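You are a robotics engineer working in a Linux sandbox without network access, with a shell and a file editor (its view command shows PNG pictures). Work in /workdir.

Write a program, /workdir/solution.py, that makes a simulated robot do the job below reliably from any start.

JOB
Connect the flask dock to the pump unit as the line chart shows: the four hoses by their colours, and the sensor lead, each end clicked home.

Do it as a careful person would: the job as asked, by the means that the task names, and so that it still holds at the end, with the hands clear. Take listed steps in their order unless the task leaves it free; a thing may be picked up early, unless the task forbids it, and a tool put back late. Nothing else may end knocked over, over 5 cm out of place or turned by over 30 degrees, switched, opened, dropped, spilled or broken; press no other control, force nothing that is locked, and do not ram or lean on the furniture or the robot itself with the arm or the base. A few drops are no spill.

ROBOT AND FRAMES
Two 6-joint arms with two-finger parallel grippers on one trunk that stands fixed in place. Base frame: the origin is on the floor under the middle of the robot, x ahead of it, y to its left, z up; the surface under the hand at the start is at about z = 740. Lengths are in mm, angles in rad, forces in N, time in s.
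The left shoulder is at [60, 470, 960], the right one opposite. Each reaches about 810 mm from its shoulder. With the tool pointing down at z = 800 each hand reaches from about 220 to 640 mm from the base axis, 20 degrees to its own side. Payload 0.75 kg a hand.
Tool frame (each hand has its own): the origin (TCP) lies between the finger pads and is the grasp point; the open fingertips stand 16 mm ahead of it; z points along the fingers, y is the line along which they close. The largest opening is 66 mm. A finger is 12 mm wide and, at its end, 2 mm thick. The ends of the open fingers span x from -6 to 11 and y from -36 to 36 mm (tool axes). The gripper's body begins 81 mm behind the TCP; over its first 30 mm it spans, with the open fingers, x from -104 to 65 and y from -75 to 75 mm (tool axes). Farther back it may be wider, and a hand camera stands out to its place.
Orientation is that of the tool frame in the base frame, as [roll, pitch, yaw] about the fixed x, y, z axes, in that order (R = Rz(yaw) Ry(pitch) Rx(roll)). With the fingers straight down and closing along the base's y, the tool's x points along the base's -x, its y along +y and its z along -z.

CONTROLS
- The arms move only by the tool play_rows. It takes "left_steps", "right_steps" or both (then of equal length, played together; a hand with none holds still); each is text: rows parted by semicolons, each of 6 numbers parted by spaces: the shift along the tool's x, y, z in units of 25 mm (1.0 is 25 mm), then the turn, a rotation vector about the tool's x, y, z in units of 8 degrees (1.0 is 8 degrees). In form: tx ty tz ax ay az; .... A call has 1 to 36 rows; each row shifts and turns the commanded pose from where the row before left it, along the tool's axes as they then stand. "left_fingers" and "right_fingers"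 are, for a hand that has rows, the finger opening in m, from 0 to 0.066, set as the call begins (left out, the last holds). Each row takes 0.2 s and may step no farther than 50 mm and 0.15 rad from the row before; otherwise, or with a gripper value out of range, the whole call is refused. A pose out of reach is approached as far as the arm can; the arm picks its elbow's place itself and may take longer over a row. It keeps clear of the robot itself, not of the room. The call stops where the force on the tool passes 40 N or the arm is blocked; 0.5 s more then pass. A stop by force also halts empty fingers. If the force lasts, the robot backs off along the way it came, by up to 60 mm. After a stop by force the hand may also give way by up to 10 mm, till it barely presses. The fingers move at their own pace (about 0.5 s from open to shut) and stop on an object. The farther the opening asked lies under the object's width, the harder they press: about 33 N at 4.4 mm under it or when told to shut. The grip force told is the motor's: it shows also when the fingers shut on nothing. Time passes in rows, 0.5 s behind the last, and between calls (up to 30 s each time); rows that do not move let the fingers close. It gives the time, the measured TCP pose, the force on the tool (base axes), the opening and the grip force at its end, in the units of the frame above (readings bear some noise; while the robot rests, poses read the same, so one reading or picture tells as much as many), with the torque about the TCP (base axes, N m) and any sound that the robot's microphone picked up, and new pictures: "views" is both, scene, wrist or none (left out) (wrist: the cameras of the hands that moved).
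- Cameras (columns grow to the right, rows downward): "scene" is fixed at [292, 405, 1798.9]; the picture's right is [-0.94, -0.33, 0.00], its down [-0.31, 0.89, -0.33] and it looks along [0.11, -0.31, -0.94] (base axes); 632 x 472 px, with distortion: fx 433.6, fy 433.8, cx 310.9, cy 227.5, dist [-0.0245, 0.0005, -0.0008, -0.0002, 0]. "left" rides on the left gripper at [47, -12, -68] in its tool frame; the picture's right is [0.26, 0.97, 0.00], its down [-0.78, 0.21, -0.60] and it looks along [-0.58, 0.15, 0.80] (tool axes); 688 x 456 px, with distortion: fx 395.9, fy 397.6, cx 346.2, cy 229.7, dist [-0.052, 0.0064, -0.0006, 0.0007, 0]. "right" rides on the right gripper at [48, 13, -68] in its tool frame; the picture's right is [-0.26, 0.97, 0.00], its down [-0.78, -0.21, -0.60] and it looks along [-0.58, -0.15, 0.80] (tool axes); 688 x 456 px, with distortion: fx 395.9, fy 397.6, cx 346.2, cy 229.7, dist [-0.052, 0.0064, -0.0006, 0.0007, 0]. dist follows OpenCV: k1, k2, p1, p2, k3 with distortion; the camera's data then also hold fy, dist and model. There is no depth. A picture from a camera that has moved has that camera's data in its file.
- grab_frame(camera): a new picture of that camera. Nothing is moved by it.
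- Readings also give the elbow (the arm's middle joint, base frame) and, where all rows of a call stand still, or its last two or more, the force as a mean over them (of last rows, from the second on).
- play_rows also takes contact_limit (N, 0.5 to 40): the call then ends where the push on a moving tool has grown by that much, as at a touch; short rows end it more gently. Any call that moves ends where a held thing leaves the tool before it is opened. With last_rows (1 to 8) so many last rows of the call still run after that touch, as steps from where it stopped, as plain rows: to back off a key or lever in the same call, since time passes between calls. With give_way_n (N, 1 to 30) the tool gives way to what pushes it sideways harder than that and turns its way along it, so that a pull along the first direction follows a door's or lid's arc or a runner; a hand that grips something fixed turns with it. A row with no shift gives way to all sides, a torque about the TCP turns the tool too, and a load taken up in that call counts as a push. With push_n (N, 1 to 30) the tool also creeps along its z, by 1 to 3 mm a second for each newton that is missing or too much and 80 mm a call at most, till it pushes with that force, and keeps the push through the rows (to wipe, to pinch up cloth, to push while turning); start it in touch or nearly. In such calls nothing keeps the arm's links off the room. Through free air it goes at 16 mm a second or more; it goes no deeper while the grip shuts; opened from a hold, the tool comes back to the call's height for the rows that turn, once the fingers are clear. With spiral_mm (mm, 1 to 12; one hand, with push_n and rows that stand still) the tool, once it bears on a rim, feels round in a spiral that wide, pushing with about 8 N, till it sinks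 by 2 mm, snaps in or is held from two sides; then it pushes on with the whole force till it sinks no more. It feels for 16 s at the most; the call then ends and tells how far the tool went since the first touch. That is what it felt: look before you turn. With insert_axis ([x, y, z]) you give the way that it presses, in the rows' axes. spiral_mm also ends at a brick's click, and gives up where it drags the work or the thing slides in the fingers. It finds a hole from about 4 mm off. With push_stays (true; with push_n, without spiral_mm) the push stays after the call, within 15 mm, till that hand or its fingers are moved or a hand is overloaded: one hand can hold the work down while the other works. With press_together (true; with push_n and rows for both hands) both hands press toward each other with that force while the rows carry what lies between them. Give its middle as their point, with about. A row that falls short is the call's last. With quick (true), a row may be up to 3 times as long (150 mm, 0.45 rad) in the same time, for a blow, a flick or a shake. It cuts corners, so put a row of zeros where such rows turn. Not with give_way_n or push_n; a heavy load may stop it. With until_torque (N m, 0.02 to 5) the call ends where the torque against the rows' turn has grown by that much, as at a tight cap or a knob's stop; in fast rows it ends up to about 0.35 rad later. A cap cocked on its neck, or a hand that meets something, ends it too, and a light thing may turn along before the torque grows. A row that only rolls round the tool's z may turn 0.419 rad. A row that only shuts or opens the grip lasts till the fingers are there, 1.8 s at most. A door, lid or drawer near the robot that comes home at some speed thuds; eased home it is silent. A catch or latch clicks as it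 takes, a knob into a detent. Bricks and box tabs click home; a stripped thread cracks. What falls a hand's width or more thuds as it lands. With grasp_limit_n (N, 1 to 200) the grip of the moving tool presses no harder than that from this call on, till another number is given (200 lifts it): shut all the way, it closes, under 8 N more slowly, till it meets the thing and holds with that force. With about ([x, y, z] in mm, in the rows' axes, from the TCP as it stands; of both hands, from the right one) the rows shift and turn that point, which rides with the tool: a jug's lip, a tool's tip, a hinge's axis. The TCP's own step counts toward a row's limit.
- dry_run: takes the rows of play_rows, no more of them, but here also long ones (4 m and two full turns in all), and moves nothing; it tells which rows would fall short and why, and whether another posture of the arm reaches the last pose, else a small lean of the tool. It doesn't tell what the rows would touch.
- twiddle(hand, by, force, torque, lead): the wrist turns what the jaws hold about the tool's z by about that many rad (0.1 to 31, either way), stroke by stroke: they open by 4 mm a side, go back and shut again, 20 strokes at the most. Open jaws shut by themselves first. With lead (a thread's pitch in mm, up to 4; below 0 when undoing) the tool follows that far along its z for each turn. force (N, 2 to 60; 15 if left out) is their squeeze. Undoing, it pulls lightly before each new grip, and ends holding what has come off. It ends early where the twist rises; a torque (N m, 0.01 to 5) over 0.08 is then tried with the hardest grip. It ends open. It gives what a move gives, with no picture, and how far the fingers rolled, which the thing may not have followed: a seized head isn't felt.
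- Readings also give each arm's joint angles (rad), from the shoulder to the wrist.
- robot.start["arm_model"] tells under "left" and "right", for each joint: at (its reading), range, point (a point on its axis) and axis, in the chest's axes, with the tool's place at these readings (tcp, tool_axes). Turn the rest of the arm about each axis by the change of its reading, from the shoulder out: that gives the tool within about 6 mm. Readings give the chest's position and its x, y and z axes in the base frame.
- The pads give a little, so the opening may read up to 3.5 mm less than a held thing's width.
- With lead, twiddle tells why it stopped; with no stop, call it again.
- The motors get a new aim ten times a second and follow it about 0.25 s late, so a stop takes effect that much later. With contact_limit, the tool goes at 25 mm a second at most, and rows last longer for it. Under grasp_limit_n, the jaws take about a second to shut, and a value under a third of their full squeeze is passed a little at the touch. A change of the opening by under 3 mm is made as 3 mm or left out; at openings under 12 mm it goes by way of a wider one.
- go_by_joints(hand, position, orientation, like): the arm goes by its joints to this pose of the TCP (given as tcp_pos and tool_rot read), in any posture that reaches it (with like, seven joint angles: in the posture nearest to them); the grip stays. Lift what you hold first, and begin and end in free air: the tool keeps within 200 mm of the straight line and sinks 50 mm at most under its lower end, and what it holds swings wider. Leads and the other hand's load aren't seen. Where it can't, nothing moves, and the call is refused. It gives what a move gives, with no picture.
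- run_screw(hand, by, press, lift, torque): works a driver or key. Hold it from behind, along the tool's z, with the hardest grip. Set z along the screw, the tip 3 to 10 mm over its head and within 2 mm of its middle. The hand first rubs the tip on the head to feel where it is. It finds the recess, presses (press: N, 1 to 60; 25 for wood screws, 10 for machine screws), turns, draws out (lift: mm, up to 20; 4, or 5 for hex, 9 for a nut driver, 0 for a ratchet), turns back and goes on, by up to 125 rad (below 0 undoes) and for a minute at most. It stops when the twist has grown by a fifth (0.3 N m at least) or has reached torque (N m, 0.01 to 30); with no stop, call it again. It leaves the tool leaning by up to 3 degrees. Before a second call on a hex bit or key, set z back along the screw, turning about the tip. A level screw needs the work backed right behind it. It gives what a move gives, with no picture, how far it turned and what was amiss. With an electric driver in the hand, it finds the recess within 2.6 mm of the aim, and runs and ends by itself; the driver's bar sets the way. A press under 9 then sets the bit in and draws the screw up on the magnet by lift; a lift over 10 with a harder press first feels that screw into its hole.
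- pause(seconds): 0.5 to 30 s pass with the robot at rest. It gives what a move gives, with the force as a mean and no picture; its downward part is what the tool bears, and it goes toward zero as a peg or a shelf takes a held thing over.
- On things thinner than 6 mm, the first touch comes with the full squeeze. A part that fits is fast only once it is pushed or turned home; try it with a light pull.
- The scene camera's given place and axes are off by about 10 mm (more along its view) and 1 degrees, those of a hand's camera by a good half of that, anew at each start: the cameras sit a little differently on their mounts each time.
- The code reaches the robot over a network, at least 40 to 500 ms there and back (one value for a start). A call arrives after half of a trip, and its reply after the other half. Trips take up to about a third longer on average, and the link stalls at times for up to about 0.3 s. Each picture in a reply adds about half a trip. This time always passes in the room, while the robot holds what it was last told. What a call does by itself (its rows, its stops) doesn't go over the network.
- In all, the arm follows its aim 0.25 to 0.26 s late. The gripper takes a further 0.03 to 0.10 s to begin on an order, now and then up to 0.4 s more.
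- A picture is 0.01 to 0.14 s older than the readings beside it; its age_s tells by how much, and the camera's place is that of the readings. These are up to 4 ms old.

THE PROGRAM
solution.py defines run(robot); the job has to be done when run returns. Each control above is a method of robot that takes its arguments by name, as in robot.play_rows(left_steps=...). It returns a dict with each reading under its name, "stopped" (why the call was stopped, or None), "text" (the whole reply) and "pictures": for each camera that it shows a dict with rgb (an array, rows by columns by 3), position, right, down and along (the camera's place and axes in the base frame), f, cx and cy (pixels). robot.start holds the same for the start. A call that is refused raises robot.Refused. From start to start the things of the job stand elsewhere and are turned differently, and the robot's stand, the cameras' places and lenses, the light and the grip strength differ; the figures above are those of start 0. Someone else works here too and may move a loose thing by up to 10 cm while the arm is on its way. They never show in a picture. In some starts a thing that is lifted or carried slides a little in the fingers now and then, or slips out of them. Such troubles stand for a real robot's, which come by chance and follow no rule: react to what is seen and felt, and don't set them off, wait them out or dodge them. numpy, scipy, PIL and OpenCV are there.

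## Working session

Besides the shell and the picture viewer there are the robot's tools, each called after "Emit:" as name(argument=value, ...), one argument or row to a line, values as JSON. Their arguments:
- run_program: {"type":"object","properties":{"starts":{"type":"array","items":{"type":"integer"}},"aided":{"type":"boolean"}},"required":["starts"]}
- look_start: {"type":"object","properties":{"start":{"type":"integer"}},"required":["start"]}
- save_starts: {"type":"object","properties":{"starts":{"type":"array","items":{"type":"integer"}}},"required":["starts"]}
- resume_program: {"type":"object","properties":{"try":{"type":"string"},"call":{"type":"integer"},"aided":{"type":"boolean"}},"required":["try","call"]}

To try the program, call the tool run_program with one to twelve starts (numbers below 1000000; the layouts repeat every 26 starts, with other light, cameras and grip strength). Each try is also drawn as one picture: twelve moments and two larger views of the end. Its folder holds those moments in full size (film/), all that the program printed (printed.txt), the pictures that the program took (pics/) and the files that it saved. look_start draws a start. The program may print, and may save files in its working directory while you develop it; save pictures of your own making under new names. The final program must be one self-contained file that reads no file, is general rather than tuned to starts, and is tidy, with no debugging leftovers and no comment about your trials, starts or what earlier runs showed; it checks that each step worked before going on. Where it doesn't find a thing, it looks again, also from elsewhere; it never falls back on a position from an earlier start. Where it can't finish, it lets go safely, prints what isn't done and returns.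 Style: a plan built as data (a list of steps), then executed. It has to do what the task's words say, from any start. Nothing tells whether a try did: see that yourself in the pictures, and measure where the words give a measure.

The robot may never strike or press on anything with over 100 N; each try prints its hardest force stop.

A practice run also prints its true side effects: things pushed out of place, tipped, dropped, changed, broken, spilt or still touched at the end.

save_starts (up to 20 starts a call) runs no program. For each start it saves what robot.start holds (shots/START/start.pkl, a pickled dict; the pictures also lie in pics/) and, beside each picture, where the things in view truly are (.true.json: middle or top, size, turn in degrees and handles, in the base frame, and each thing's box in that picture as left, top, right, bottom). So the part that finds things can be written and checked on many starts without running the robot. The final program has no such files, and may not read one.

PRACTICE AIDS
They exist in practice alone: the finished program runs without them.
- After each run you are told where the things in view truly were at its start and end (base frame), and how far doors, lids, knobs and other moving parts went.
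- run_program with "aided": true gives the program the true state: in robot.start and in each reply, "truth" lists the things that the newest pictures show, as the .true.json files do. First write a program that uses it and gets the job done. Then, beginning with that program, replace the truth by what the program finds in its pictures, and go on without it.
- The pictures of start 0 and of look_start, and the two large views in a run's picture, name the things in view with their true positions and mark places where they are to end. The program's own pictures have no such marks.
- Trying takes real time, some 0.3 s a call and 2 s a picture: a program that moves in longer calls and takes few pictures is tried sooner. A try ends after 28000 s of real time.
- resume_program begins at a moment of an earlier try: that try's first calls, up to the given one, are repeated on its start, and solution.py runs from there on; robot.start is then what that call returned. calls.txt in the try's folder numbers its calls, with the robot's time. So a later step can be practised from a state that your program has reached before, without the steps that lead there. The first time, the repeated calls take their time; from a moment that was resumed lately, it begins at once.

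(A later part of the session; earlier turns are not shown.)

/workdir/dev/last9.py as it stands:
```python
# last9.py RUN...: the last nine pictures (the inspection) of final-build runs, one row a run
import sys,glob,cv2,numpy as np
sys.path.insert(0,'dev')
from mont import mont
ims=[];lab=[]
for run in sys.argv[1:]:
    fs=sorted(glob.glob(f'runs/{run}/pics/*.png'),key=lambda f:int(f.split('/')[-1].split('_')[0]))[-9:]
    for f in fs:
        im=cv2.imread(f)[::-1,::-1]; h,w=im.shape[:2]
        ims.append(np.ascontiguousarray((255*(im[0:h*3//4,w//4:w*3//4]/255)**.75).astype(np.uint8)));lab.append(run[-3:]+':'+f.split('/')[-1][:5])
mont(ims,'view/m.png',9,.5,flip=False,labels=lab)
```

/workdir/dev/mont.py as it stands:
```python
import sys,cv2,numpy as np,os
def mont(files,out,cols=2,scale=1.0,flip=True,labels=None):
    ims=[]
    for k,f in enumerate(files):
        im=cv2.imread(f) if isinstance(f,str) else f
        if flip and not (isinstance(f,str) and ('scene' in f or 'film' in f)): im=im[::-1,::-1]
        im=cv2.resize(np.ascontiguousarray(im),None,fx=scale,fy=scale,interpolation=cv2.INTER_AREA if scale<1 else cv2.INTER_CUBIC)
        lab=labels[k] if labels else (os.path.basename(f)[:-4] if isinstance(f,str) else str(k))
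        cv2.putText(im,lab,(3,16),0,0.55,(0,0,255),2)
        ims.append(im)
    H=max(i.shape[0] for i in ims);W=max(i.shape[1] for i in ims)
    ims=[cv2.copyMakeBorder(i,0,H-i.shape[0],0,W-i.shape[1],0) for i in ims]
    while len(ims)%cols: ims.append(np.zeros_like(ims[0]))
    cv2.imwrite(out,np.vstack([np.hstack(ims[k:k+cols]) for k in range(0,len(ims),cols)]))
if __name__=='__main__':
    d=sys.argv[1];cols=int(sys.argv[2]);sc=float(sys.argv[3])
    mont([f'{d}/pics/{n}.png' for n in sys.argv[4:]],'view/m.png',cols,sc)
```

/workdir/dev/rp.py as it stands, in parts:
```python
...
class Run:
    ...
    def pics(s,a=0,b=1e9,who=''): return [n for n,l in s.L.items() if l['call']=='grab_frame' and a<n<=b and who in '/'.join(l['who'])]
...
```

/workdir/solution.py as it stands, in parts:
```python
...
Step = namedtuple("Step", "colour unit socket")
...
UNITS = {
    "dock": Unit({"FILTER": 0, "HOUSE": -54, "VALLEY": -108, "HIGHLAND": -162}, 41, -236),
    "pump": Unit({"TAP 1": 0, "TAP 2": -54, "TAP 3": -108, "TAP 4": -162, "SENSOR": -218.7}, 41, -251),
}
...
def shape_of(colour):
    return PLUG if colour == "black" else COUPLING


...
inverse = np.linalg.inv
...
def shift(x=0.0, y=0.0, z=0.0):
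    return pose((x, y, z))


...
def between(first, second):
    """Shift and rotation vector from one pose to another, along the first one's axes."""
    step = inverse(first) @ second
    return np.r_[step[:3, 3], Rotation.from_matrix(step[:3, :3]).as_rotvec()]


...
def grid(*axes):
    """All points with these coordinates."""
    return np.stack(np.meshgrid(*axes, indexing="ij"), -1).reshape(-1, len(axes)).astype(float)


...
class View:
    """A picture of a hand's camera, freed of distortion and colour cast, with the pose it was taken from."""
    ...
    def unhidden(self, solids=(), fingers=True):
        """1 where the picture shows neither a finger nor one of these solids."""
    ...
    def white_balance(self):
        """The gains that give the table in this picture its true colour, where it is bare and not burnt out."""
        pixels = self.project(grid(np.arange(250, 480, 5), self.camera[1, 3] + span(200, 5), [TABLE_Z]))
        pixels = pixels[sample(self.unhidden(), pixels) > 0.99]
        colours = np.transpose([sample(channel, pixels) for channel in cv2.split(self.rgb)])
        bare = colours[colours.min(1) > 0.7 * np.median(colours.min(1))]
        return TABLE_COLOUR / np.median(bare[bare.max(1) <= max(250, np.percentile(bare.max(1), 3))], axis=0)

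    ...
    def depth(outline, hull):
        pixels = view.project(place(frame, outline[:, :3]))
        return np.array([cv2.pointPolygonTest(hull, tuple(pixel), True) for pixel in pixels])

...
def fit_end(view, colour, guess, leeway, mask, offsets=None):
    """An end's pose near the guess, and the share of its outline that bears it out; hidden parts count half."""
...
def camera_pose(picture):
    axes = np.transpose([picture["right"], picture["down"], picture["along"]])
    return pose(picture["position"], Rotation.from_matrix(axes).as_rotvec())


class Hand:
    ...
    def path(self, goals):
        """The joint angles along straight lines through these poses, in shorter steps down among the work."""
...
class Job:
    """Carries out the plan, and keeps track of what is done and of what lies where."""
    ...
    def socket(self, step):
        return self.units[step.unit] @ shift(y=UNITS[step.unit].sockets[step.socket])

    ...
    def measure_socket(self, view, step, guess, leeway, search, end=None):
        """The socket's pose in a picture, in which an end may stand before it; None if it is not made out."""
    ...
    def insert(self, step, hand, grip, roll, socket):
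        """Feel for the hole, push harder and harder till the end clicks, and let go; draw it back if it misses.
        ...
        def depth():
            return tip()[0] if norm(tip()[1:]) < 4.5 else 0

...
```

View /workdir/view/m.png

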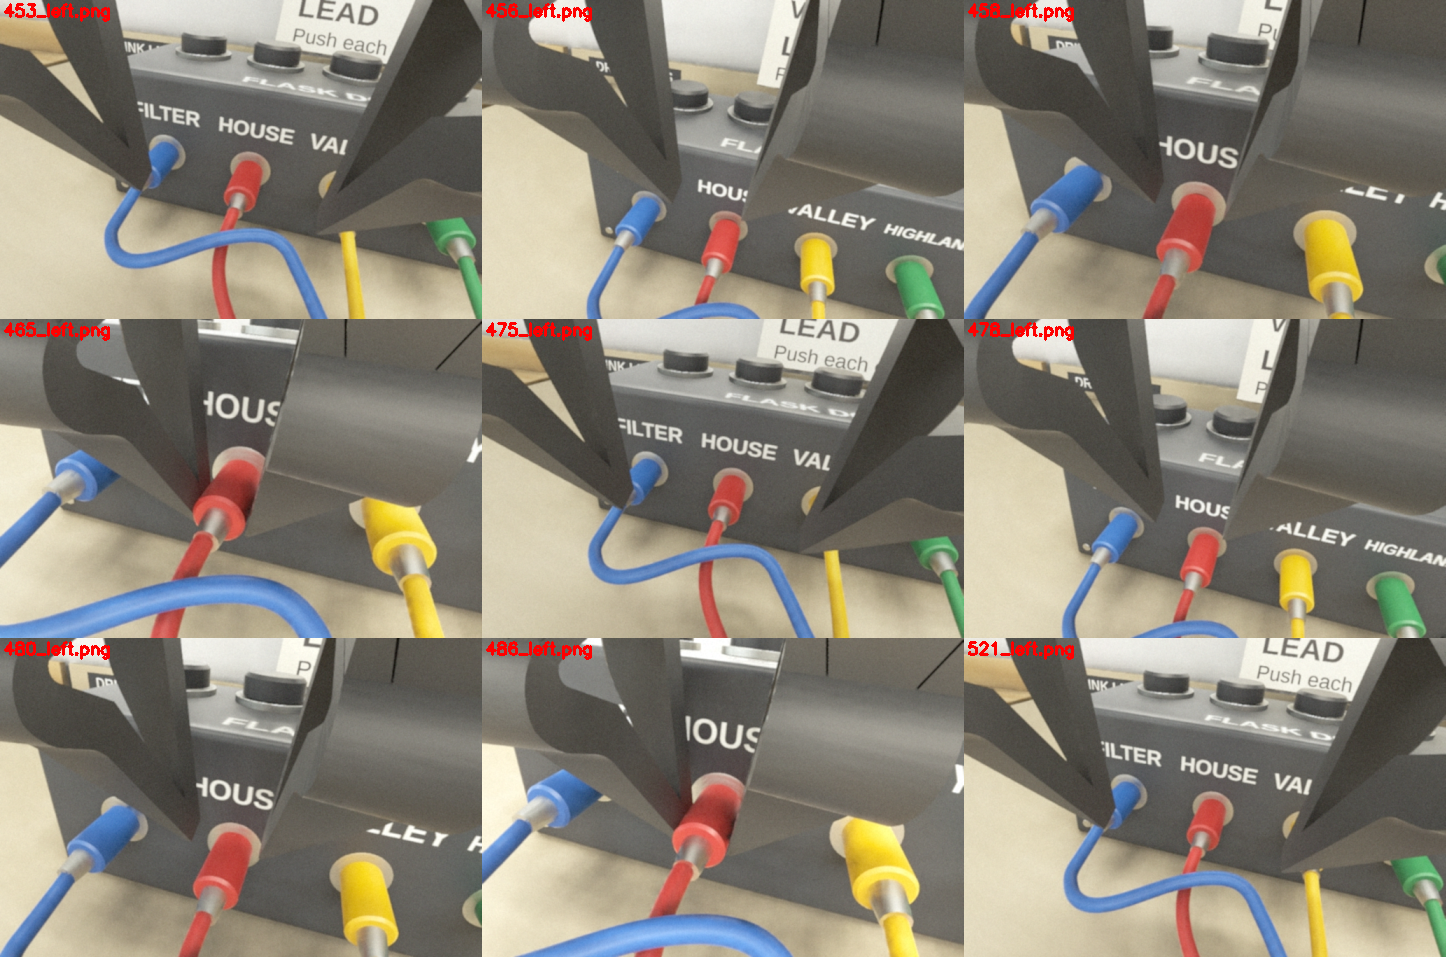

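```bash
cd /workdir && cat > dev/depth.py <<'E'
# depth.py RUN colour unit socket x y pics...: measured seat depth in saved pictures
import sys,json,cv2,numpy as np
sys.path.insert(0,'.')
import solution as S
run,colour,unit,sock,x,y=sys.argv[1:7]
class H:
    joints=0;opening=66;gains=1
    def tool_at(s,j): return s.t
def load(f):
    d=json.load(open(f+'.json')); d=d.get('camera',d) if 'position' not in d else d; d['rgb']=cv2.imread(f+'.png')[...,::-1].copy(); return d
import glob
for n in sys.argv[7:]:
    f=glob.glob(f'runs/{run}/pics/{int(n):03d}_*.png')[0][:-4]; name=f.split('_')[-1]; d=load(f)
    s=1 if name=='left' else -1
    m=np.eye(4); m[:3,:3]=S.Rotation.from_matrix(np.transpose([[.26*s,.97,0],[-.78,.21*s,-.6],[-.58,.15*s,.8]])).as_matrix(); m[:3,3]=[47,-12*s,-68]
    h=H(); h.mount=m
    d0=load(f'runs/{run}/pics/000_{name}'); h.t=S.camera_pose(d0)@S.inverse(m); h.gains=S.View(h,d0).white_balance()
    h.t=S.camera_pose(d)@S.inverse(m)
    v=S.View(h,d); j=S.Job.__new__(S.Job); st=S.Step(colour,unit,sock)
    j.units={unit:S.shift(float(x),float(y)-S.UNITS[unit].sockets[sock],785)}; j.done=[p for p in S.PLAN if p.unit==unit]
    so=j.measure_socket(v,st,j.socket(st),[25,25,25,5,5,5],(24,24,24))
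    so=j.measure_socket(v,st,so,[15,15,15,2,2,2],(3,3,3))
    sh=S.shape_of(colour)
    e,sup=S.fit_end(v,colour,so@S.shift(x=-sh.front),[6,.2,.2,.01,4,4],v.unhidden(),S.grid(np.arange(-16,1),[0],[0]))
    print(n,np.round(so[:3,3],1),np.round(S.between(so@S.shift(x=-sh.front),e)[:3],2),np.round(np.degrees(S.between(so,e)[3:]),1),round(sup,2))
E
python3 dev/depth.py 046_start324 red dock HOUSE 510 305 443 453 475 521; python3 dev/depth.py 046_start324 yellow dock VALLEY 510 250 440 518;  python3 dev/depth.py 046_start324 blue dock FILTER 510 360 450 524
```

```text
443 [516.3 303.1 782.5] [-4.65  0.01 -0.02] [-0.   0.4  0.3] 0.93
453 [516.  302.8 782.7] [-4.58 -0.02 -0.03] [-0.   0.6  0.1] 0.93
475 [516.2 302.9 782.5] [-2.66  0.02 -0.04] [-0.   1.   0.5] 0.95
521 [515.9 303.  782.7] [-2.71 -0.03 -0.05] [-0.   1.1  0.3] 0.94
440 [515.8 247.5 782.9] [-2.11  0.07 -0.  ] [0.  1.3 0.3] 0.92
518 [516.  247.5 782.7] [-2.16  0.04 -0.02] [-0.   1.2  0.4] 0.9
450 [516.1 358.6 782.6] [-2.54 -0.2  -0.09] [0.  1.3 0.9] 0.98
524 [516.3 358.3 782.2] [-2.55 -0.24 -0.1 ] [-0.   0.9  1.2] 0.99
```

Emit:
run_program(
  starts=[329,330,331,332,333,334,335,336,337,338,339,340],
)

```text
start 329: the program ran to its end; ended at 931 s after 467 calls; force stops 0; side effects: none; picture: runs/047_start329/film.png
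truly, at the start (base frame, mm): red hose middle [429.0, 194.0, 744.0]; hose coupling middle [444.0, 487.0, 748.0], turned 179.0 degrees; hose coupling middle [493.0, -91.0, 749.0], turned -9.0 degrees; green hose middle [310.0, 201.0, 743.0]; hose coupling middle [298.0, 497.0, 748.0], turned -175.0 degrees; hose coupling middle [323.0, -96.0, 748.0], turned -14.0 degrees; blue hose middle [371.0, 24.0, 743.0]; hose coupling middle [393.0, 320.0, 748.0], turned 177.0 degrees; hose coupling middle [349.0, -272.0, 748.0], turned -20.0 degrees; yellow hose middle [256.0, 49.0, 743.0]; hose coupling middle [226.0, 344.0, 748.0], turned -171.0 degrees; hose coupling middle [286.0, -247.0, 748.0], turned 4.0 degrees; sensor lead middle [453.0, -7.0, 743.0]; sensor plug middle [419.0, -228.0, 747.0], turned 177.0 degrees; line chart middle [759.0, 108.0, 918.0], turned -89.0 degrees
truly, at the end (base frame, mm): red hose middle [354.0, 177.0, 758.0]; hose coupling middle [499.0, 305.0, 785.0], turned -87.0 degrees; hose coupling middle [499.0, 45.0, 785.0], turned -103.0 degrees; green hose middle [351.0, 89.0, 760.0]; hose coupling middle [499.0, 195.0, 785.0], turned -88.0 degrees; hose coupling middle [499.0, -10.0, 785.0], turned 103.0 degrees; blue hose middle [389.0, 148.0, 763.0]; hose coupling middle [499.0, 360.0, 785.0], turned 89.0 degrees; hose coupling middle [499.0, -65.0, 785.0], turned 103.0 degrees; yellow hose middle [371.0, 68.0, 767.0]; hose coupling middle [499.0, 250.0, 785.0], turned -86.0 degrees; hose coupling middle [499.0, -120.0, 785.0], turned -91.0 degrees; sensor lead middle [436.0, -5.0, 752.0]; sensor plug middle [496.0, -178.0, 785.0], turned -128.0 degrees
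red to TAP 1: the right hand stopped in row 5 (right hand): the held thing left the tool; the commanded pose is now the measured one

start 330: the program ran to its end; ended at 783 s after 415 calls; force stops 0; side effects: none; picture: runs/047_start330/film.png
truly, at the start (base frame, mm): red hose middle [341.0, -39.0, 743.0]; hose coupling middle [362.0, 258.0, 748.0], turned -5.0 degrees; hose coupling middle [319.0, -335.0, 748.0], turned -7.0 degrees; green hose middle [236.0, 42.0, 743.0]; hose coupling middle [238.0, 339.0, 748.0], turned -178.0 degrees; blue hose middle [379.0, 121.0, 743.0]; hose coupling middle [374.0, 418.0, 748.0], turned -178.0 degrees; hose coupling middle [383.0, -176.0, 748.0], turned -169.0 degrees; yellow hose middle [300.0, 86.0, 743.0]; hose coupling middle [299.0, 384.0, 748.0], turned -177.0 degrees; hose coupling middle [302.0, -211.0, 748.0], turned -1.0 degrees; sensor lead middle [457.0, -100.0, 743.0]; sensor plug middle [426.0, -335.0, 747.0], turned 176.0 degrees
truly, at the end (base frame, mm): red hose middle [354.0, 131.0, 759.0]; hose coupling middle [499.0, 255.0, 785.0], turned -73.0 degrees; hose coupling middle [499.0, -5.0, 785.0], turned -91.0 degrees; green hose middle [351.0, 41.0, 762.0]; hose coupling middle [499.0, 145.0, 785.0], turned -89.0 degrees; hose coupling middle [499.0, -60.0, 785.0], turned -91.0 degrees; blue hose middle [389.0, 97.0, 760.0]; hose coupling middle [499.0, 310.0, 785.0], turned -89.0 degrees; hose coupling middle [499.0, -115.0, 785.0], turned -110.0 degrees; yellow hose middle [372.0, 16.0, 763.0]; hose coupling middle [499.0, 200.0, 785.0], turned -87.0 degrees; hose coupling middle [499.0, -170.0, 785.0], turned 135.0 degrees; sensor lead middle [429.0, -79.0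, 752.0]; sensor plug middle [496.0, -228.0, 785.0], turned -87.0 degrees

start 331: the program ran to its end; ended at 911 s after 440 calls; force stops 0; side effects: none; picture: runs/047_start331/film.png
truly, at the start (base frame, mm): red hose middle [327.0, 8.0, 743.0]; hose coupling middle [344.0, 304.0, 748.0], turned -4.0 degrees; hose coupling middle [310.0, -289.0, 748.0], turned -7.0 degrees; green hose middle [259.0, 16.0, 743.0]; hose coupling middle [268.0, 313.0, 748.0], turned -179.0 degrees; hose coupling middle [250.0, -281.0, 748.0], turned -16.0 degrees; blue hose middle [439.0, 212.0, 745.0]; hose coupling middle [393.0, 505.0, 749.0], turned 2.0 degrees; hose coupling middle [477.0, -83.0, 748.0], turned -173.0 degrees; yellow hose middle [377.0, 238.0, 745.0]; hose coupling middle [450.0, 526.0, 748.0], turned 168.0 degrees; hose coupling middle [271.0, -36.0, 749.0], turned -97.0 degrees; sensor lead middle [456.0, -38.0, 745.0]; sensor plug middle [444.0, -274.0, 747.0], turned 174.0 degrees; line chart middle [752.0, 26.0, 918.0], turned -89.0 degrees
truly, at the end (base frame, mm): red hose middle [354.0, 182.0, 761.0]; hose coupling middle [499.0, 305.0, 785.0], turned -88.0 degrees; hose coupling middle [499.0, 45.0, 785.0], turned -90.0 degrees; green hose middle [350.0, 96.0, 762.0]; hose coupling middle [499.0, 195.0, 785.0], turned -88.0 degrees; hose coupling middle [499.0, -10.0, 785.0], turned -88.0 degrees; blue hose middle [389.0, 147.0, 759.0]; hose coupling middle [499.0, 360.0, 785.0], turned -87.0 degrees; hose coupling middle [499.0, -65.0, 785.0], turned 94.0 degrees; yellow hose middle [374.0, 65.0, 760.0]; hose coupling middle [499.0, 250.0, 785.0], turned 85.0 degrees; hose coupling middle [499.0, -120.0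, 785.0], turned 91.0 degrees; sensor lead middle [422.0, -16.0, 761.0]; sensor plug middle [496.0, -178.0, 785.0], turned -89.0 degrees
yellow to VALLEY: the left hand stopped in row 4 (left hand): the held thing left the tool; the commanded pose is now the measured one

start 332: the program ran to its end; ended at 797 s after 436 calls; force stops 0; side effects: none; picture: runs/047_start332/film.png
truly, at the start (base frame, mm): red hose middle [308.0, -75.0, 745.0]; hose coupling middle [379.0, 213.0, 748.0], turned -18.0 degrees; hose coupling middle [254.0, -368.0, 748.0], turned 175.0 degrees; green hose middle [220.0, 96.0, 743.0]; hose coupling middle [217.0, 393.0, 748.0], turned -177.0 degrees; hose coupling middle [222.0, -201.0, 748.0], turned -12.0 degrees; blue hose middle [392.0, 108.0, 743.0]; hose coupling middle [374.0, 404.0, 748.0], turned -175.0 degrees; hose coupling middle [408.0, -189.0, 748.0], turned -3.0 degrees; yellow hose middle [331.0, 153.0, 743.0]; hose coupling middle [338.0, 448.0, 748.0], turned 178.0 degrees; hose coupling middle [344.0, -143.0, 748.0], turned 1.0 degrees; sensor lead middle [451.0, -59.0, 743.0]; sensor plug middle [431.0, -285.0, 747.0], turned -176.0 degrees
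truly, at the end (base frame, mm): red hose middle [354.0, 128.0, 759.0]; hose coupling middle [499.0, 255.0, 785.0], turned -88.0 degrees; hose coupling middle [499.0, -5.0, 785.0], turned -91.0 degrees; green hose middle [351.0, 34.0, 762.0]; hose coupling middle [499.0, 145.0, 785.0], turned -88.0 degrees; hose coupling middle [499.0, -60.0, 785.0], turned -99.0 degrees; blue hose middle [390.0, 98.0, 760.0]; hose coupling middle [499.0, 310.0, 785.0], turned 13.0 degrees; hose coupling middle [499.0, -115.0, 785.0], turned -97.0 degrees; yellow hose middle [372.0, 20.0, 763.0]; hose coupling middle [499.0, 200.0, 785.0], turned 3.0 degrees; hose coupling middle [499.0, -170.0, 785.0], turned -91.0 degrees; sensor lead middle [436.0, -57.0, 752.0]; sensor plug middle [496.0, -228.0, 785.0], turned 89.0 degrees

start 333: the program ran to its end; ended at 1260 s after 523 calls; force stops 0; side effects: none; picture: runs/047_start333/film.png
truly, at the start (base frame, mm): red hose middle [400.0, 213.0, 743.0]; hose coupling middle [375.0, 509.0, 748.0], turned 4.0 degrees; hose coupling middle [425.0, -83.0, 748.0], turned 2.0 degrees; green hose middle [330.0, 30.0, 743.0]; hose coupling middle [322.0, 327.0, 748.0], turned -176.0 degrees; hose coupling middle [338.0, -267.0, 748.0], turned -11.0 degrees; blue hose middle [476.0, 70.0, 743.0]; hose coupling middle [451.0, 366.0, 748.0], turned -174.0 degrees; hose coupling middle [502.0, -226.0, 748.0], turned -167.0 degrees; yellow hose middle [257.0, 52.0, 743.0]; hose coupling middle [222.0, 347.0, 748.0], turned -170.0 degrees; hose coupling middle [292.0, -243.0, 748.0], turned 5.0 degrees; sensor lead middle [473.0, -56.0, 746.0]; sensor plug middle [456.0, -294.0, 747.0], turned 13.0 degrees
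truly, at the end (base frame, mm): red hose middle [363.0, 147.0, 757.0]; hose coupling middle [499.0, 305.0, 785.0], turned -81.0 degrees; hose coupling middle [499.0, 45.0, 785.0], turned -158.0 degrees; green hose middle [351.0, 90.0, 762.0]; hose coupling middle [499.0, 195.0, 785.0], turned -6.0 degrees; hose coupling middle [499.0, -10.0, 785.0], turned -90.0 degrees; blue hose middle [398.0, 141.0, 761.0]; hose coupling middle [499.0, 360.0, 785.0], turned 85.0 degrees; hose coupling middle [498.0, -65.0, 785.0], turned 90.0 degrees; yellow hose middle [373.0, 68.0, 761.0]; hose coupling middle [499.0, 250.0, 785.0], turned -85.0 degrees; hose coupling middle [499.0, -120.0, 785.0], turned -92.0 degrees; sensor lead middle [423.0, -3.0, 758.0]; sensor plug middle [496.0, -177.0, 785.0], turned -96.0 degrees
red to HOUSE: the end does not lie where it was seen
red to TAP 1: the end has slid in the fingers

start 334: the program ran to its end; ended at 821 s after 434 calls; force stops 0; side effects: none; picture: runs/047_start334/film.png
truly, at the start (base frame, mm): red hose middle [333.0, 25.0, 743.0]; hose coupling middle [360.0, 321.0, 748.0], turned -6.0 degrees; hose coupling middle [306.0, -271.0, 748.0], turned -8.0 degrees; green hose middle [253.0, 141.0, 743.0]; hose coupling middle [259.0, 438.0, 748.0], turned -179.0 degrees; hose coupling middle [248.0, -156.0, 748.0], turned -13.0 degrees; blue hose middle [477.0, 56.0, 743.0]; hose coupling middle [463.0, 353.0, 748.0], turned -176.0 degrees; hose coupling middle [491.0, -241.0, 748.0], turned -168.0 degrees; yellow hose middle [410.0, 90.0, 743.0]; hose coupling middle [413.0, 387.0, 748.0], turned -177.0 degrees; hose coupling middle [409.0, -207.0, 748.0], turned -2.0 degrees; sensor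 lead middle [464.0, -50.0, 745.0]; sensor plug middle [447.0, -286.0, 747.0], turned 177.0 degrees
truly, at the end (base frame, mm): red hose middle [354.0, 177.0, 762.0]; hose coupling middle [499.0, 305.0, 785.0], turned -90.0 degrees; green hose middle [351.0, 85.0, 761.0]; blue hose middle [408.0, 134.0, 764.0]; hose coupling middle [499.0, 360.0, 785.0], turned -89.0 degrees; yellow hose middle [373.0, 66.0, 758.0]; hose coupling middle [499.0, 250.0, 785.0], turned -84.0 degrees; sensor lead middle [431.0, 5.0, 756.0]

start 335: the program ran to its end; ended at 1384 s after 637 calls; force stops 0; side effects: none; picture: runs/047_start335/film.png
truly, at the start (base frame, mm): red hose middle [491.0, 76.0, 745.0]; hose coupling middle [491.0, -221.0, 748.0], turned -179.0 degrees; green hose middle [323.0, -24.0, 743.0]; hose coupling middle [275.0, 268.0, 748.0], turned -1.0 degrees; hose coupling middle [358.0, -317.0, 748.0], turned -4.0 degrees; blue hose middle [447.0, 94.0, 743.0]; hose coupling middle [512.0, 384.0, 748.0], turned 166.0 degrees; hose coupling middle [395.0, -198.0, 748.0], turned -13.0 degrees; yellow hose middle [356.0, 63.0, 745.0]; hose coupling middle [381.0, 347.0, 748.0], turned 15.0 degrees; hose coupling middle [227.0, -200.0, 748.0], turned 148.0 degrees; sensor lead middle [463.0, -109.0, 745.0]; sensor plug middle [423.0, -344.0, 747.0], turned -8.0 degrees
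truly, at the end (base frame, mm): red hose middle [359.0, 120.0, 758.0]; hose coupling middle [499.0, 255.0, 785.0], turned -87.0 degrees; hose coupling middle [499.0, -5.0, 785.0], turned 91.0 degrees; green hose middle [350.0, 40.0, 762.0]; hose coupling middle [499.0, 145.0, 785.0], turned -89.0 degrees; hose coupling middle [499.0, -60.0, 785.0], turned -91.0 degrees; blue hose middle [393.0, 92.0, 766.0]; hose coupling middle [499.0, 310.0, 785.0], turned 107.0 degrees; hose coupling middle [499.0, -115.0, 785.0], turned -89.0 degrees; yellow hose middle [373.0, 18.0, 761.0]; hose coupling middle [499.0, 200.0, 785.0], turned 89.0 degrees; hose coupling middle [499.0, -170.0, 785.0], turned 91.0 degrees; sensor lead middle [425.0, -57.0, 766.0]; sensor plug middle [496.0, -228.0, 785.0], turned -89.0 degrees
blue to FILTER: the left hand stopped in row 4 (left hand): the held thing left the tool; the commanded pose is now the measured one
blue to TAP 3: the right hand stopped in row 1 (right hand): the held thing left the tool; the commanded pose is now the measured one
blue to TAP 3: the end has slid in the fingers
yellow to TAP 4: the right hand stopped in row 5 (right hand): the held thing left the tool; the commanded pose is now the measured one
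yellow to TAP 4: the end has slid in the fingers
green to TAP 2: the right hand stopped in row 4 (right hand): the held thing left the tool; the commanded pose is now the measured one

start 336: the program ran to its end; ended at 817 s after 409 calls; force stops 0; side effects: none; picture: runs/047_start336/film.png
truly, at the start (base frame, mm): red hose middle [261.0, -93.0, 743.0]; hose coupling middle [272.0, 204.0, 748.0], turned -3.0 degrees; hose coupling middle [250.0, -390.0, 748.0], turned -5.0 degrees; green hose middle [292.0, 111.0, 743.0]; hose coupling middle [306.0, 408.0, 748.0], turned 180.0 degrees; hose coupling middle [278.0, -186.0, 748.0], turned -17.0 degrees; blue hose middle [444.0, 45.0, 743.0]; hose coupling middle [480.0, 339.0, 748.0], turned 174.0 degrees; hose coupling middle [408.0, -250.0, 748.0], turned -174.0 degrees; yellow hose middle [334.0, -63.0, 743.0]; hose coupling middle [329.0, 234.0, 748.0], turned -176.0 degrees; hose coupling middle [340.0, -360.0, 748.0], turned 0.0 degrees; sensor lead middle [482.0, -143.0, 743.0]; sensor plug middle [487.0, -380.0, 747.0], turned 178.0 degrees
truly, at the end (base frame, mm): red hose middle [359.0, 43.0, 761.0]; hose coupling middle [499.0, 205.0, 785.0], turned -88.0 degrees; green hose middle [351.0, -17.0, 763.0]; hose coupling middle [499.0, 95.0, 785.0], turned -90.0 degrees; blue hose middle [389.0, 48.0, 760.0]; hose coupling middle [499.0, 260.0, 785.0], turned -50.0 degrees; yellow hose middle [378.0, -17.0, 761.0]; hose coupling middle [499.0, 150.0, 785.0], turned -82.0 degrees; sensor lead middle [430.0, -124.0, 751.0]; sensor plug middle [496.0, -278.0, 785.0], turned -100.0 degrees

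start 337: the program ran to its end; ended at 905 s after 443 calls; force stops 0; side effects: none; picture: runs/047_start337/film.png
truly, at the start (base frame, mm): red hose middle [518.0, 52.0, 743.0]; hose coupling middle [492.0, 348.0, 748.0], turned 4.0 degrees; hose coupling middle [543.0, -244.0, 748.0], turned 2.0 degrees; green hose middle [288.0, 86.0, 743.0]; hose coupling middle [309.0, 382.0, 748.0], turned 178.0 degrees; hose coupling middle [267.0, -211.0, 748.0], turned -16.0 degrees; blue hose middle [372.0, 14.0, 745.0]; hose coupling middle [440.0, 301.0, 748.0], turned -21.0 degrees; hose coupling middle [354.0, -281.0, 748.0], turned -178.0 degrees; yellow hose middle [393.0, 71.0, 743.0]; hose coupling middle [366.0, 367.0, 748.0], turned -166.0 degrees; hose coupling middle [419.0, -225.0, 748.0], turned 2.0 degrees; sensor lead middle [501.0, -32.0, 744.0]; sensor plug middle [504.0, -268.0, 747.0], turned -174.0 degrees
truly, at the end (base frame, mm): red hose middle [501.0, 226.0, 759.0]; hose coupling middle [549.0, 305.0, 786.0], turned -90.0 degrees; hose coupling middle [549.0, 45.0, 785.0], turned -91.0 degrees; green hose middle [401.0, 94.0, 760.0]; hose coupling middle [549.0, 195.0, 785.0], turned 46.0 degrees; hose coupling middle [549.0, -10.0, 785.0], turned -89.0 degrees; blue hose middle [440.0, 146.0, 759.0]; hose coupling middle [549.0, 360.0, 785.0], turned 75.0 degrees; hose coupling middle [549.0, -65.0, 785.0], turned 87.0 degrees; yellow hose middle [423.0, 67.0, 759.0]; hose coupling middle [549.0, 250.0, 785.0], turned -76.0 degrees; hose coupling middle [549.0, -120.0, 785.0], turned 102.0 degrees; sensor lead middle [475.0, -7.0, 762.0]; sensor plug middle [546.0, -178.0, 785.0], turned 95.0 degrees

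start 338: the program ran to its end; ended at 824 s after 438 calls; force stops 0; side effects: none; picture: runs/047_start338/film.png
truly, at the start (base frame, mm): red hose middle [445.0, -16.0, 745.0]; hose coupling middle [548.0, 263.0, 748.0], turned 162.0 degrees; hose coupling middle [358.0, -299.0, 748.0], turned -13.0 degrees; green hose middle [344.0, 193.0, 745.0]; hose coupling middle [382.0, 486.0, 748.0], turned -9.0 degrees; hose coupling middle [261.0, -89.0, 749.0], turned -164.0 degrees; blue hose middle [463.0, 14.0, 743.0]; hose coupling middle [472.0, 311.0, 748.0], turned 179.0 degrees; hose coupling middle [450.0, -283.0, 748.0], turned -178.0 degrees; yellow hose middle [305.0, 0.0, 743.0]; hose coupling middle [273.0, 293.0, 748.0], turned -170.0 degrees; hose coupling middle [340.0, -292.0, 748.0], turned -1.0 degrees; sensor lead middle [504.0, -68.0, 743.0]; sensor plug middle [503.0, -301.0, 747.0], turned -174.0 degrees
truly, at the end (base frame, mm): red hose middle [404.0, 132.0, 760.0]; hose coupling middle [549.0, 255.0, 785.0], turned -80.0 degrees; hose coupling middle [549.0, -5.0, 785.0], turned -91.0 degrees; green hose middle [401.0, 38.0, 761.0]; hose coupling middle [549.0, 145.0, 785.0], turned -89.0 degrees; hose coupling middle [549.0, -60.0, 785.0], turned -91.0 degrees; blue hose middle [440.0, 98.0, 759.0]; hose coupling middle [549.0, 310.0, 785.0], turned 89.0 degrees; hose coupling middle [549.0, -115.0, 785.0], turned -162.0 degrees; yellow hose middle [421.0, 18.0, 768.0]; hose coupling middle [549.0, 200.0, 785.0], turned -88.0 degrees; hose coupling middle [549.0, -170.0, 785.0], turned -91.0 degrees; sensor lead middle [481.0, -51.0, 752.0]; sensor plug middle [546.0, -228.0, 785.0], turned -143.0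 degrees
black to SENSOR: the end has slid in the fingers

start 339: the program ran to its end; ended at 984 s after 453 calls; force stops 0; side effects: none; picture: runs/047_start339/film.png
truly, at the start (base frame, mm): red hose middle [439.0, 114.0, 743.0]; hose coupling middle [401.0, 408.0, 748.0], turned 6.0 degrees; hose coupling middle [479.0, -180.0, 748.0], turned 4.0 degrees; green hose middle [296.0, 80.0, 743.0]; hose coupling middle [349.0, 372.0, 748.0], turned 177.0 degrees; hose coupling middle [238.0, -211.0, 748.0], turned -46.0 degrees; blue hose middle [448.0, 17.0, 745.0]; hose coupling middle [476.0, 312.0, 748.0], turned 177.0 degrees; hose coupling middle [430.0, -278.0, 748.0], turned -1.0 degrees; yellow hose middle [297.0, -40.0, 745.0]; hose coupling middle [301.0, 256.0, 748.0], turned 178.0 degrees; hose coupling middle [300.0, -337.0, 748.0], turned 0.0 degrees; sensor lead middle [460.0, -118.0, 744.0]; sensor plug middle [460.0, -352.0, 747.0], turned -180.0 degrees; line chart middle [772.0, -113.0, 918.0], turned -89.0 degrees
truly, at the end (base frame, mm): red hose middle [447.0, 97.0, 758.0]; hose coupling middle [499.0, 205.0, 786.0], turned -96.0 degrees; hose coupling middle [499.0, -55.0, 785.0], turned -89.0 degrees; green hose middle [351.0, -8.0, 758.0]; hose coupling middle [499.0, 95.0, 785.0], turned -88.0 degrees; hose coupling middle [499.0, -110.0, 785.0], turned -92.0 degrees; blue hose middle [390.0, 46.0, 760.0]; hose coupling middle [499.0, 260.0, 785.0], turned -22.0 degrees; hose coupling middle [499.0, -165.0, 785.0], turned 92.0 degrees; yellow hose middle [373.0, -32.0, 760.0]; hose coupling middle [499.0, 150.0, 785.0], turned 88.0 degrees; hose coupling middle [499.0, -220.0, 785.0], turned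 -110.0 degrees; sensor lead middle [436.0, -101.0, 754.0]; sensor plug middle [496.0, -278.0, 785.0], turned -66.0 degrees

start 340: the program ran to its end; ended at 1046 s after 528 calls; force stops 0; side effects: none; picture: runs/047_start340/film.png
truly, at the start (base frame, mm): red hose middle [476.0, 67.0, 743.0]; hose coupling middle [466.0, 364.0, 748.0], turned 1.0 degrees; hose coupling middle [485.0, -230.0, 748.0], turned -1.0 degrees; green hose middle [316.0, 208.0, 743.0]; hose coupling middle [345.0, 501.0, 748.0], turned -174.0 degrees; hose coupling middle [274.0, -82.0, 748.0], turned -178.0 degrees; blue hose middle [406.0, 182.0, 745.0]; hose coupling middle [450.0, 476.0, 748.0], turned -9.0 degrees; hose coupling middle [327.0, -102.0, 749.0], turned 169.0 degrees; yellow hose middle [349.0, 16.0, 746.0]; hose coupling middle [242.0, 289.0, 749.0], turned 13.0 degrees; hose coupling middle [392.0, -275.0, 750.0], turned -128.0 degrees; sensor lead middle [452.0, -12.0, 744.0]; sensor plug middle [447.0, -242.0, 747.0], turned -178.0 degrees
truly, at the end (base frame, mm): red hose middle [354.0, 183.0, 759.0]; hose coupling middle [499.0, 305.0, 785.0], turned -89.0 degrees; hose coupling middle [499.0, 45.0, 785.0], turned -90.0 degrees; green hose middle [351.0, 87.0, 762.0]; hose coupling middle [499.0, 195.0, 785.0], turned -89.0 degrees; hose coupling middle [499.0, -10.0, 785.0], turned 92.0 degrees; blue hose middle [392.0, 148.0, 758.0]; hose coupling middle [499.0, 360.0, 785.0], turned 87.0 degrees; yellow hose middle [375.0, 65.0, 765.0]; hose coupling middle [499.0, 250.0, 785.0], turned 93.0 degrees; hose coupling middle [499.0, -120.0, 785.0], turned 88.0 degrees; sensor lead middle [429.0, -3.0, 770.0]; sensor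 plug middle [496.0, -178.0, 785.0], turned -91.0 degrees
```

```bash
cd /workdir && cmp solution.py src_old6/solution_046.py && cmp solution.py runs/047_start340/solution.py && echo same && python3 dev/last9.py 047_start334 047_start336 047_start340 047_start337 && cat runs/046_*/printed.txt runs/047_*/printed.txt | sed -E 's/^[^:]*: //; s/the (left|right) hand stopped in row [0-9]+ \([a-z]+ hand\): //; s/;.*//' | sort | uniq -c; grep -l "left the tool" runs/04[67]_*/printed.txt | wc -l
```

```text
same
      1 the end does not lie where it was seen
      1 the end does not sit home
      4 the end has slid in the fingers
      8 the held thing left the tool
5
```

View /workdir/view/m.png

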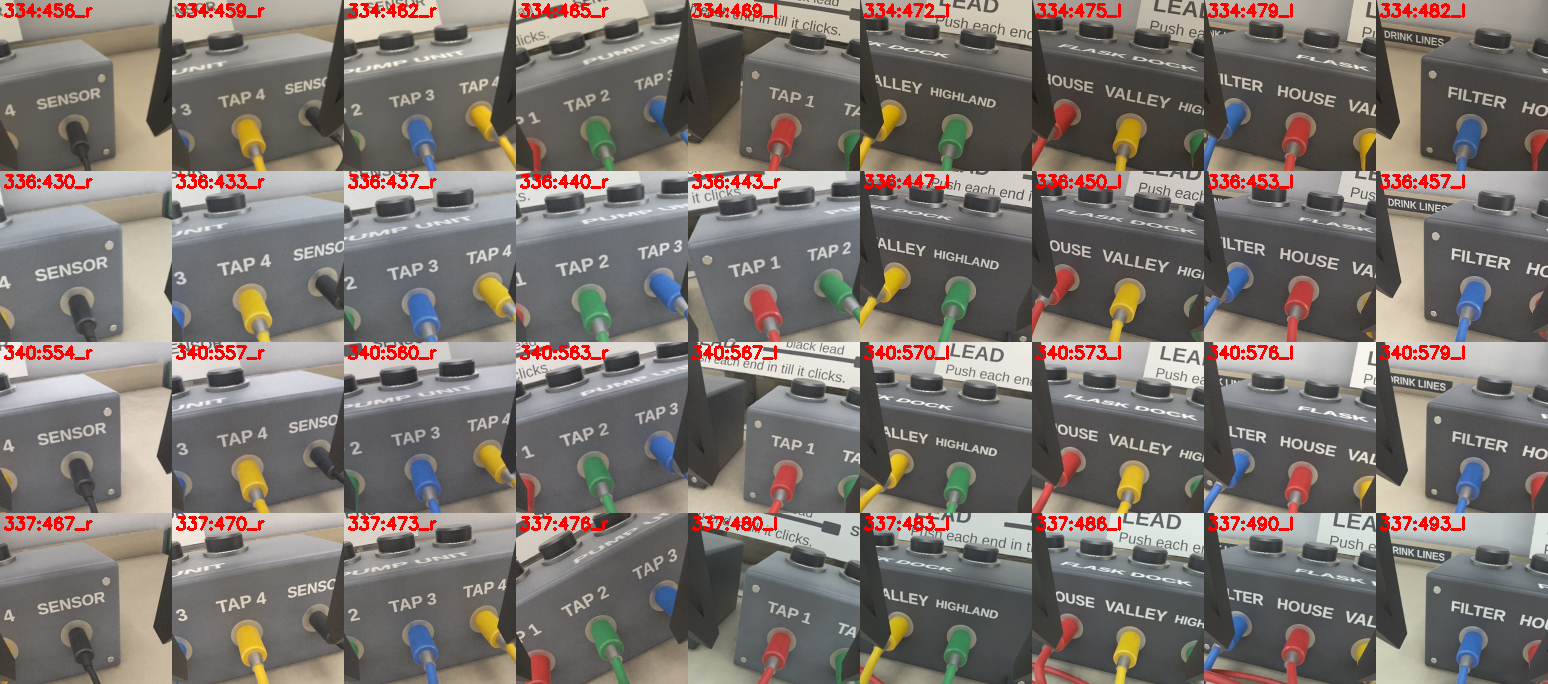

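View /workdir/runs/047_start337/film.png

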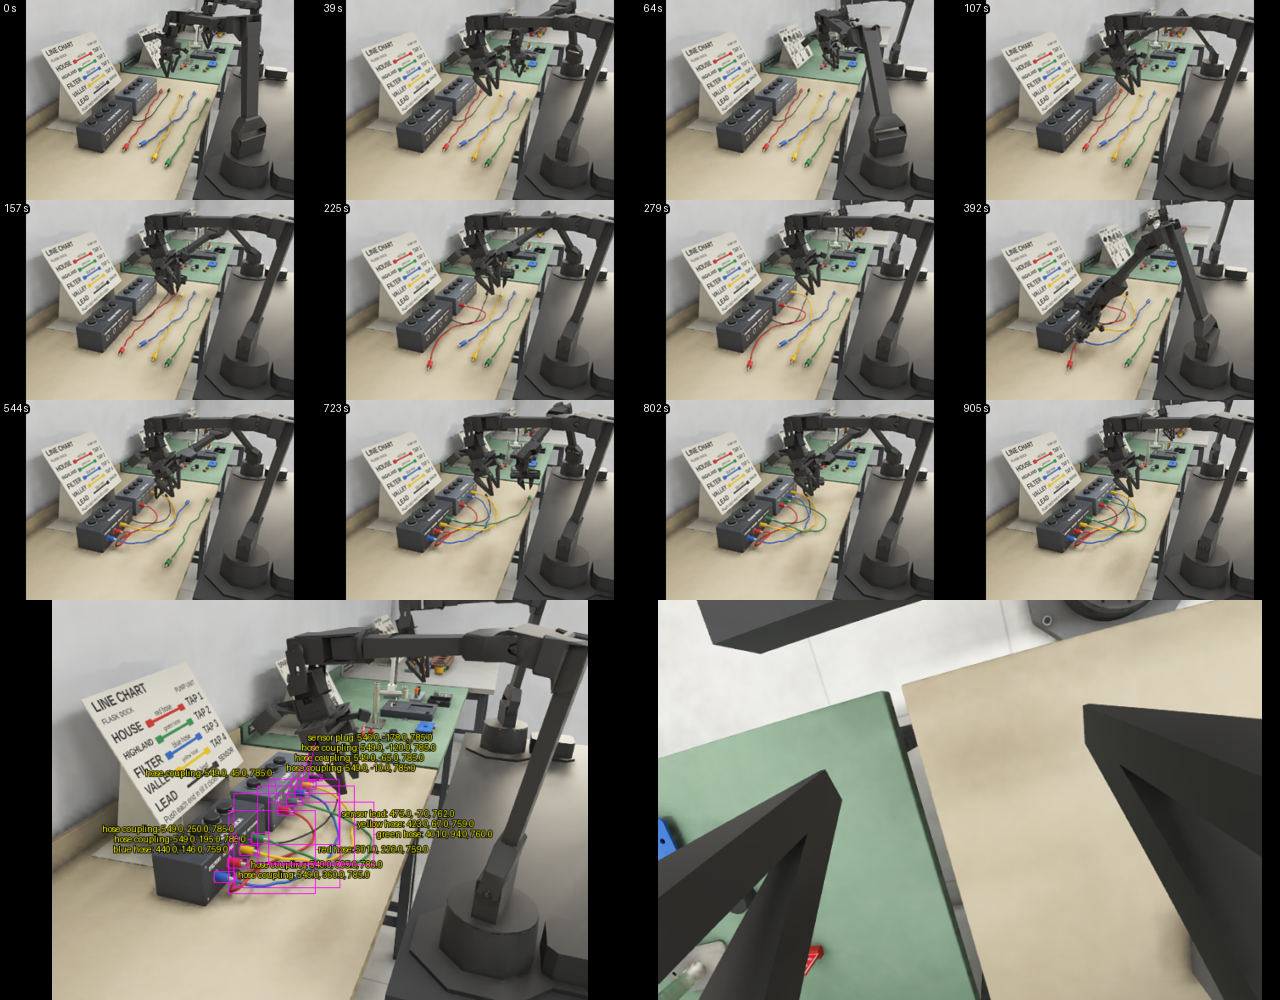

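```bash
cd /workdir && d(){ printf "%s %s %s: " $1 $2 "$4"; python3 dev/depth.py "$@" | sed -E 's/^[0-9]+ \[[^]]*\] \[ *(-?[0-9.]+).* ([0-9.]+)$/\1 support \2/'; }
d 046_start317 green dock HIGHLAND 510 245 483; d 046_start317 green pump "TAP 2" 510 40 477; d 046_start317 blue pump "TAP 3" 510 -15 473
d 046_start318 green dock HIGHLAND 510 295 439; d 046_start318 green pump "TAP 2" 510 90 433; d 046_start318 black pump SENSOR 510 -78 422
d 046_start327 red pump "TAP 1" 510 45 497; d 046_start327 blue pump "TAP 3" 510 -65 490
d 047_start334 red pump "TAP 1" 510 45 469; d 047_start334 green dock HIGHLAND 510 195 472; d 047_start334 green pump "TAP 2" 510 -10 465; d 047_start334 blue pump "TAP 3" 510 -65 462; d 047_start334 yellow pump "TAP 4" 510 -120 459; d 047_start334 black pump SENSOR 510 -178 456
d 047_start336 red pump "TAP 1" 510 -55 443; d 047_start336 green pump "TAP 2" 510 -110 440; d 047_start336 blue pump "TAP 3" 510 -165 437; d 047_start336 yellow pump "TAP 4" 510 -220 433
d 047_start340 blue pump "TAP 3" 510 -65 560
```

```text
046_start317 green HIGHLAND: -1.98 support 0.99
046_start317 green TAP 2: -2.21 support 0.98
046_start317 blue TAP 3: -2.04 support 0.95
046_start318 green HIGHLAND: -2.35 support 0.98
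046_start318 green TAP 2: -2.42 support 1.0
046_start318 black SENSOR: -1.58 support 0.96
046_start327 red TAP 1: -2.12 support 0.93
046_start327 blue TAP 3: -2.28 support 0.99
047_start334 red TAP 1: -2.1 support 1.0
047_start334 green HIGHLAND: -0.56 support 0.7
047_start334 green TAP 2: -2.2 support 0.97
047_start334 blue TAP 3: -2.32 support 0.95
047_start334 yellow TAP 4: -2.2 support 1.0
047_start334 black SENSOR: -1.49 support 0.91
047_start336 red TAP 1: -2.23 support 0.98
047_start336 green TAP 2: -2.08 support 0.98
047_start336 blue TAP 3: -2.01 support 1.0
047_start336 yellow TAP 4: -1.82 support 1.0
047_start340 blue TAP 3: -2.22 support 0.98
```

Emit:
run_program(
  starts=[341,342],
)

```text
start 341: the program ran to its end; ended at 902 s after 464 calls; force stops 0; side effects: none; picture: runs/048_start341/film.png
truly, at the start (base frame, mm): red hose middle [304.0, 16.0, 743.0]; hose coupling middle [332.0, 311.0, 748.0], turned -6.0 degrees; hose coupling middle [277.0, -280.0, 748.0], turned -8.0 degrees; green hose middle [274.0, 233.0, 743.0]; hose coupling middle [283.0, 529.0, 748.0], turned -179.0 degrees; hose coupling middle [265.0, -64.0, 748.0], turned -14.0 degrees; blue hose middle [439.0, 180.0, 745.0]; hose coupling middle [353.0, 463.0, 748.0], turned -158.0 degrees; hose coupling middle [484.0, -113.0, 748.0], turned 3.0 degrees; yellow hose middle [394.0, 149.0, 745.0]; hose coupling middle [429.0, 444.0, 748.0], turned -16.0 degrees; hose coupling middle [377.0, -147.0, 748.0], turned 179.0 degrees; sensor lead middle [413.0, 14.0, 746.0]; sensor plug middle [438.0, -156.0, 747.0], turned -179.0 degrees
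truly, at the end (base frame, mm): red hose middle [358.0, 146.0, 761.0]; hose coupling middle [499.0, 305.0, 785.0], turned -67.0 degrees; hose coupling middle [499.0, 45.0, 785.0], turned -92.0 degrees; green hose middle [351.0, 85.0, 763.0]; hose coupling middle [499.0, 195.0, 785.0], turned -91.0 degrees; hose coupling middle [499.0, -10.0, 785.0], turned -129.0 degrees; blue hose middle [387.0, 146.0, 761.0]; hose coupling middle [499.0, 360.0, 785.0], turned -88.0 degrees; hose coupling middle [499.0, -65.0, 785.0], turned -92.0 degrees; yellow hose middle [382.0, 87.0, 763.0]; hose coupling middle [499.0, 250.0, 785.0], turned 89.0 degrees; hose coupling middle [499.0, -120.0, 785.0], turned -91.0 degrees; sensor lead middle [440.0, -18.0, 753.0]; sensor plug middle [496.0, -178.0, 785.0], turned -90.0 degrees
blue to TAP 3: the right hand stopped in row 4 (right hand): the held thing left the tool; the commanded pose is now the measured one

start 342: the program ran to its end; ended at 886 s after 447 calls; force stops 0; side effects: none; picture: runs/048_start342/film.png
truly, at the start (base frame, mm): red hose middle [445.0, 213.0, 743.0]; hose coupling middle [464.0, 510.0, 748.0], turned -4.0 degrees; hose coupling middle [430.0, -84.0, 748.0], turned -3.0 degrees; green hose middle [306.0, 0.0, 743.0]; hose coupling middle [268.0, 295.0, 748.0], turned -170.0 degrees; hose coupling middle [344.0, -294.0, 748.0], turned -5.0 degrees; blue hose middle [360.0, 119.0, 743.0]; hose coupling middle [342.0, 415.0, 748.0], turned -175.0 degrees; hose coupling middle [378.0, -178.0, 748.0], turned -164.0 degrees; yellow hose middle [414.0, 120.0, 744.0]; hose coupling middle [412.0, 418.0, 748.0], turned -178.0 degrees; hose coupling middle [417.0, -177.0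, 749.0], turned -47.0 degrees; sensor lead middle [471.0, -5.0, 745.0]; sensor plug middle [437.0, -157.0, 747.0], turned -1.0 degrees
truly, at the end (base frame, mm): red hose middle [355.0, 156.0, 761.0]; hose coupling middle [499.0, 305.0, 785.0], turned -87.0 degrees; hose coupling middle [499.0, 45.0, 785.0], turned -92.0 degrees; green hose middle [355.0, 128.0, 766.0]; hose coupling middle [499.0, 195.0, 785.0], turned -87.0 degrees; hose coupling middle [499.0, -10.0, 785.0], turned -92.0 degrees; blue hose middle [389.0, 140.0, 764.0]; hose coupling middle [499.0, 360.0, 785.0], turned -58.0 degrees; hose coupling middle [499.0, -65.0, 785.0], turned -98.0 degrees; yellow hose middle [384.0, 90.0, 762.0]; hose coupling middle [499.0, 250.0, 785.0], turned -80.0 degrees; hose coupling middle [499.0, -120.0, 785.0], turned -91.0 degrees; sensor lead middle [471.0, -25.0, 757.0]; sensor plug middle [496.0, -178.0, 785.0], turned 95.0 degrees
```

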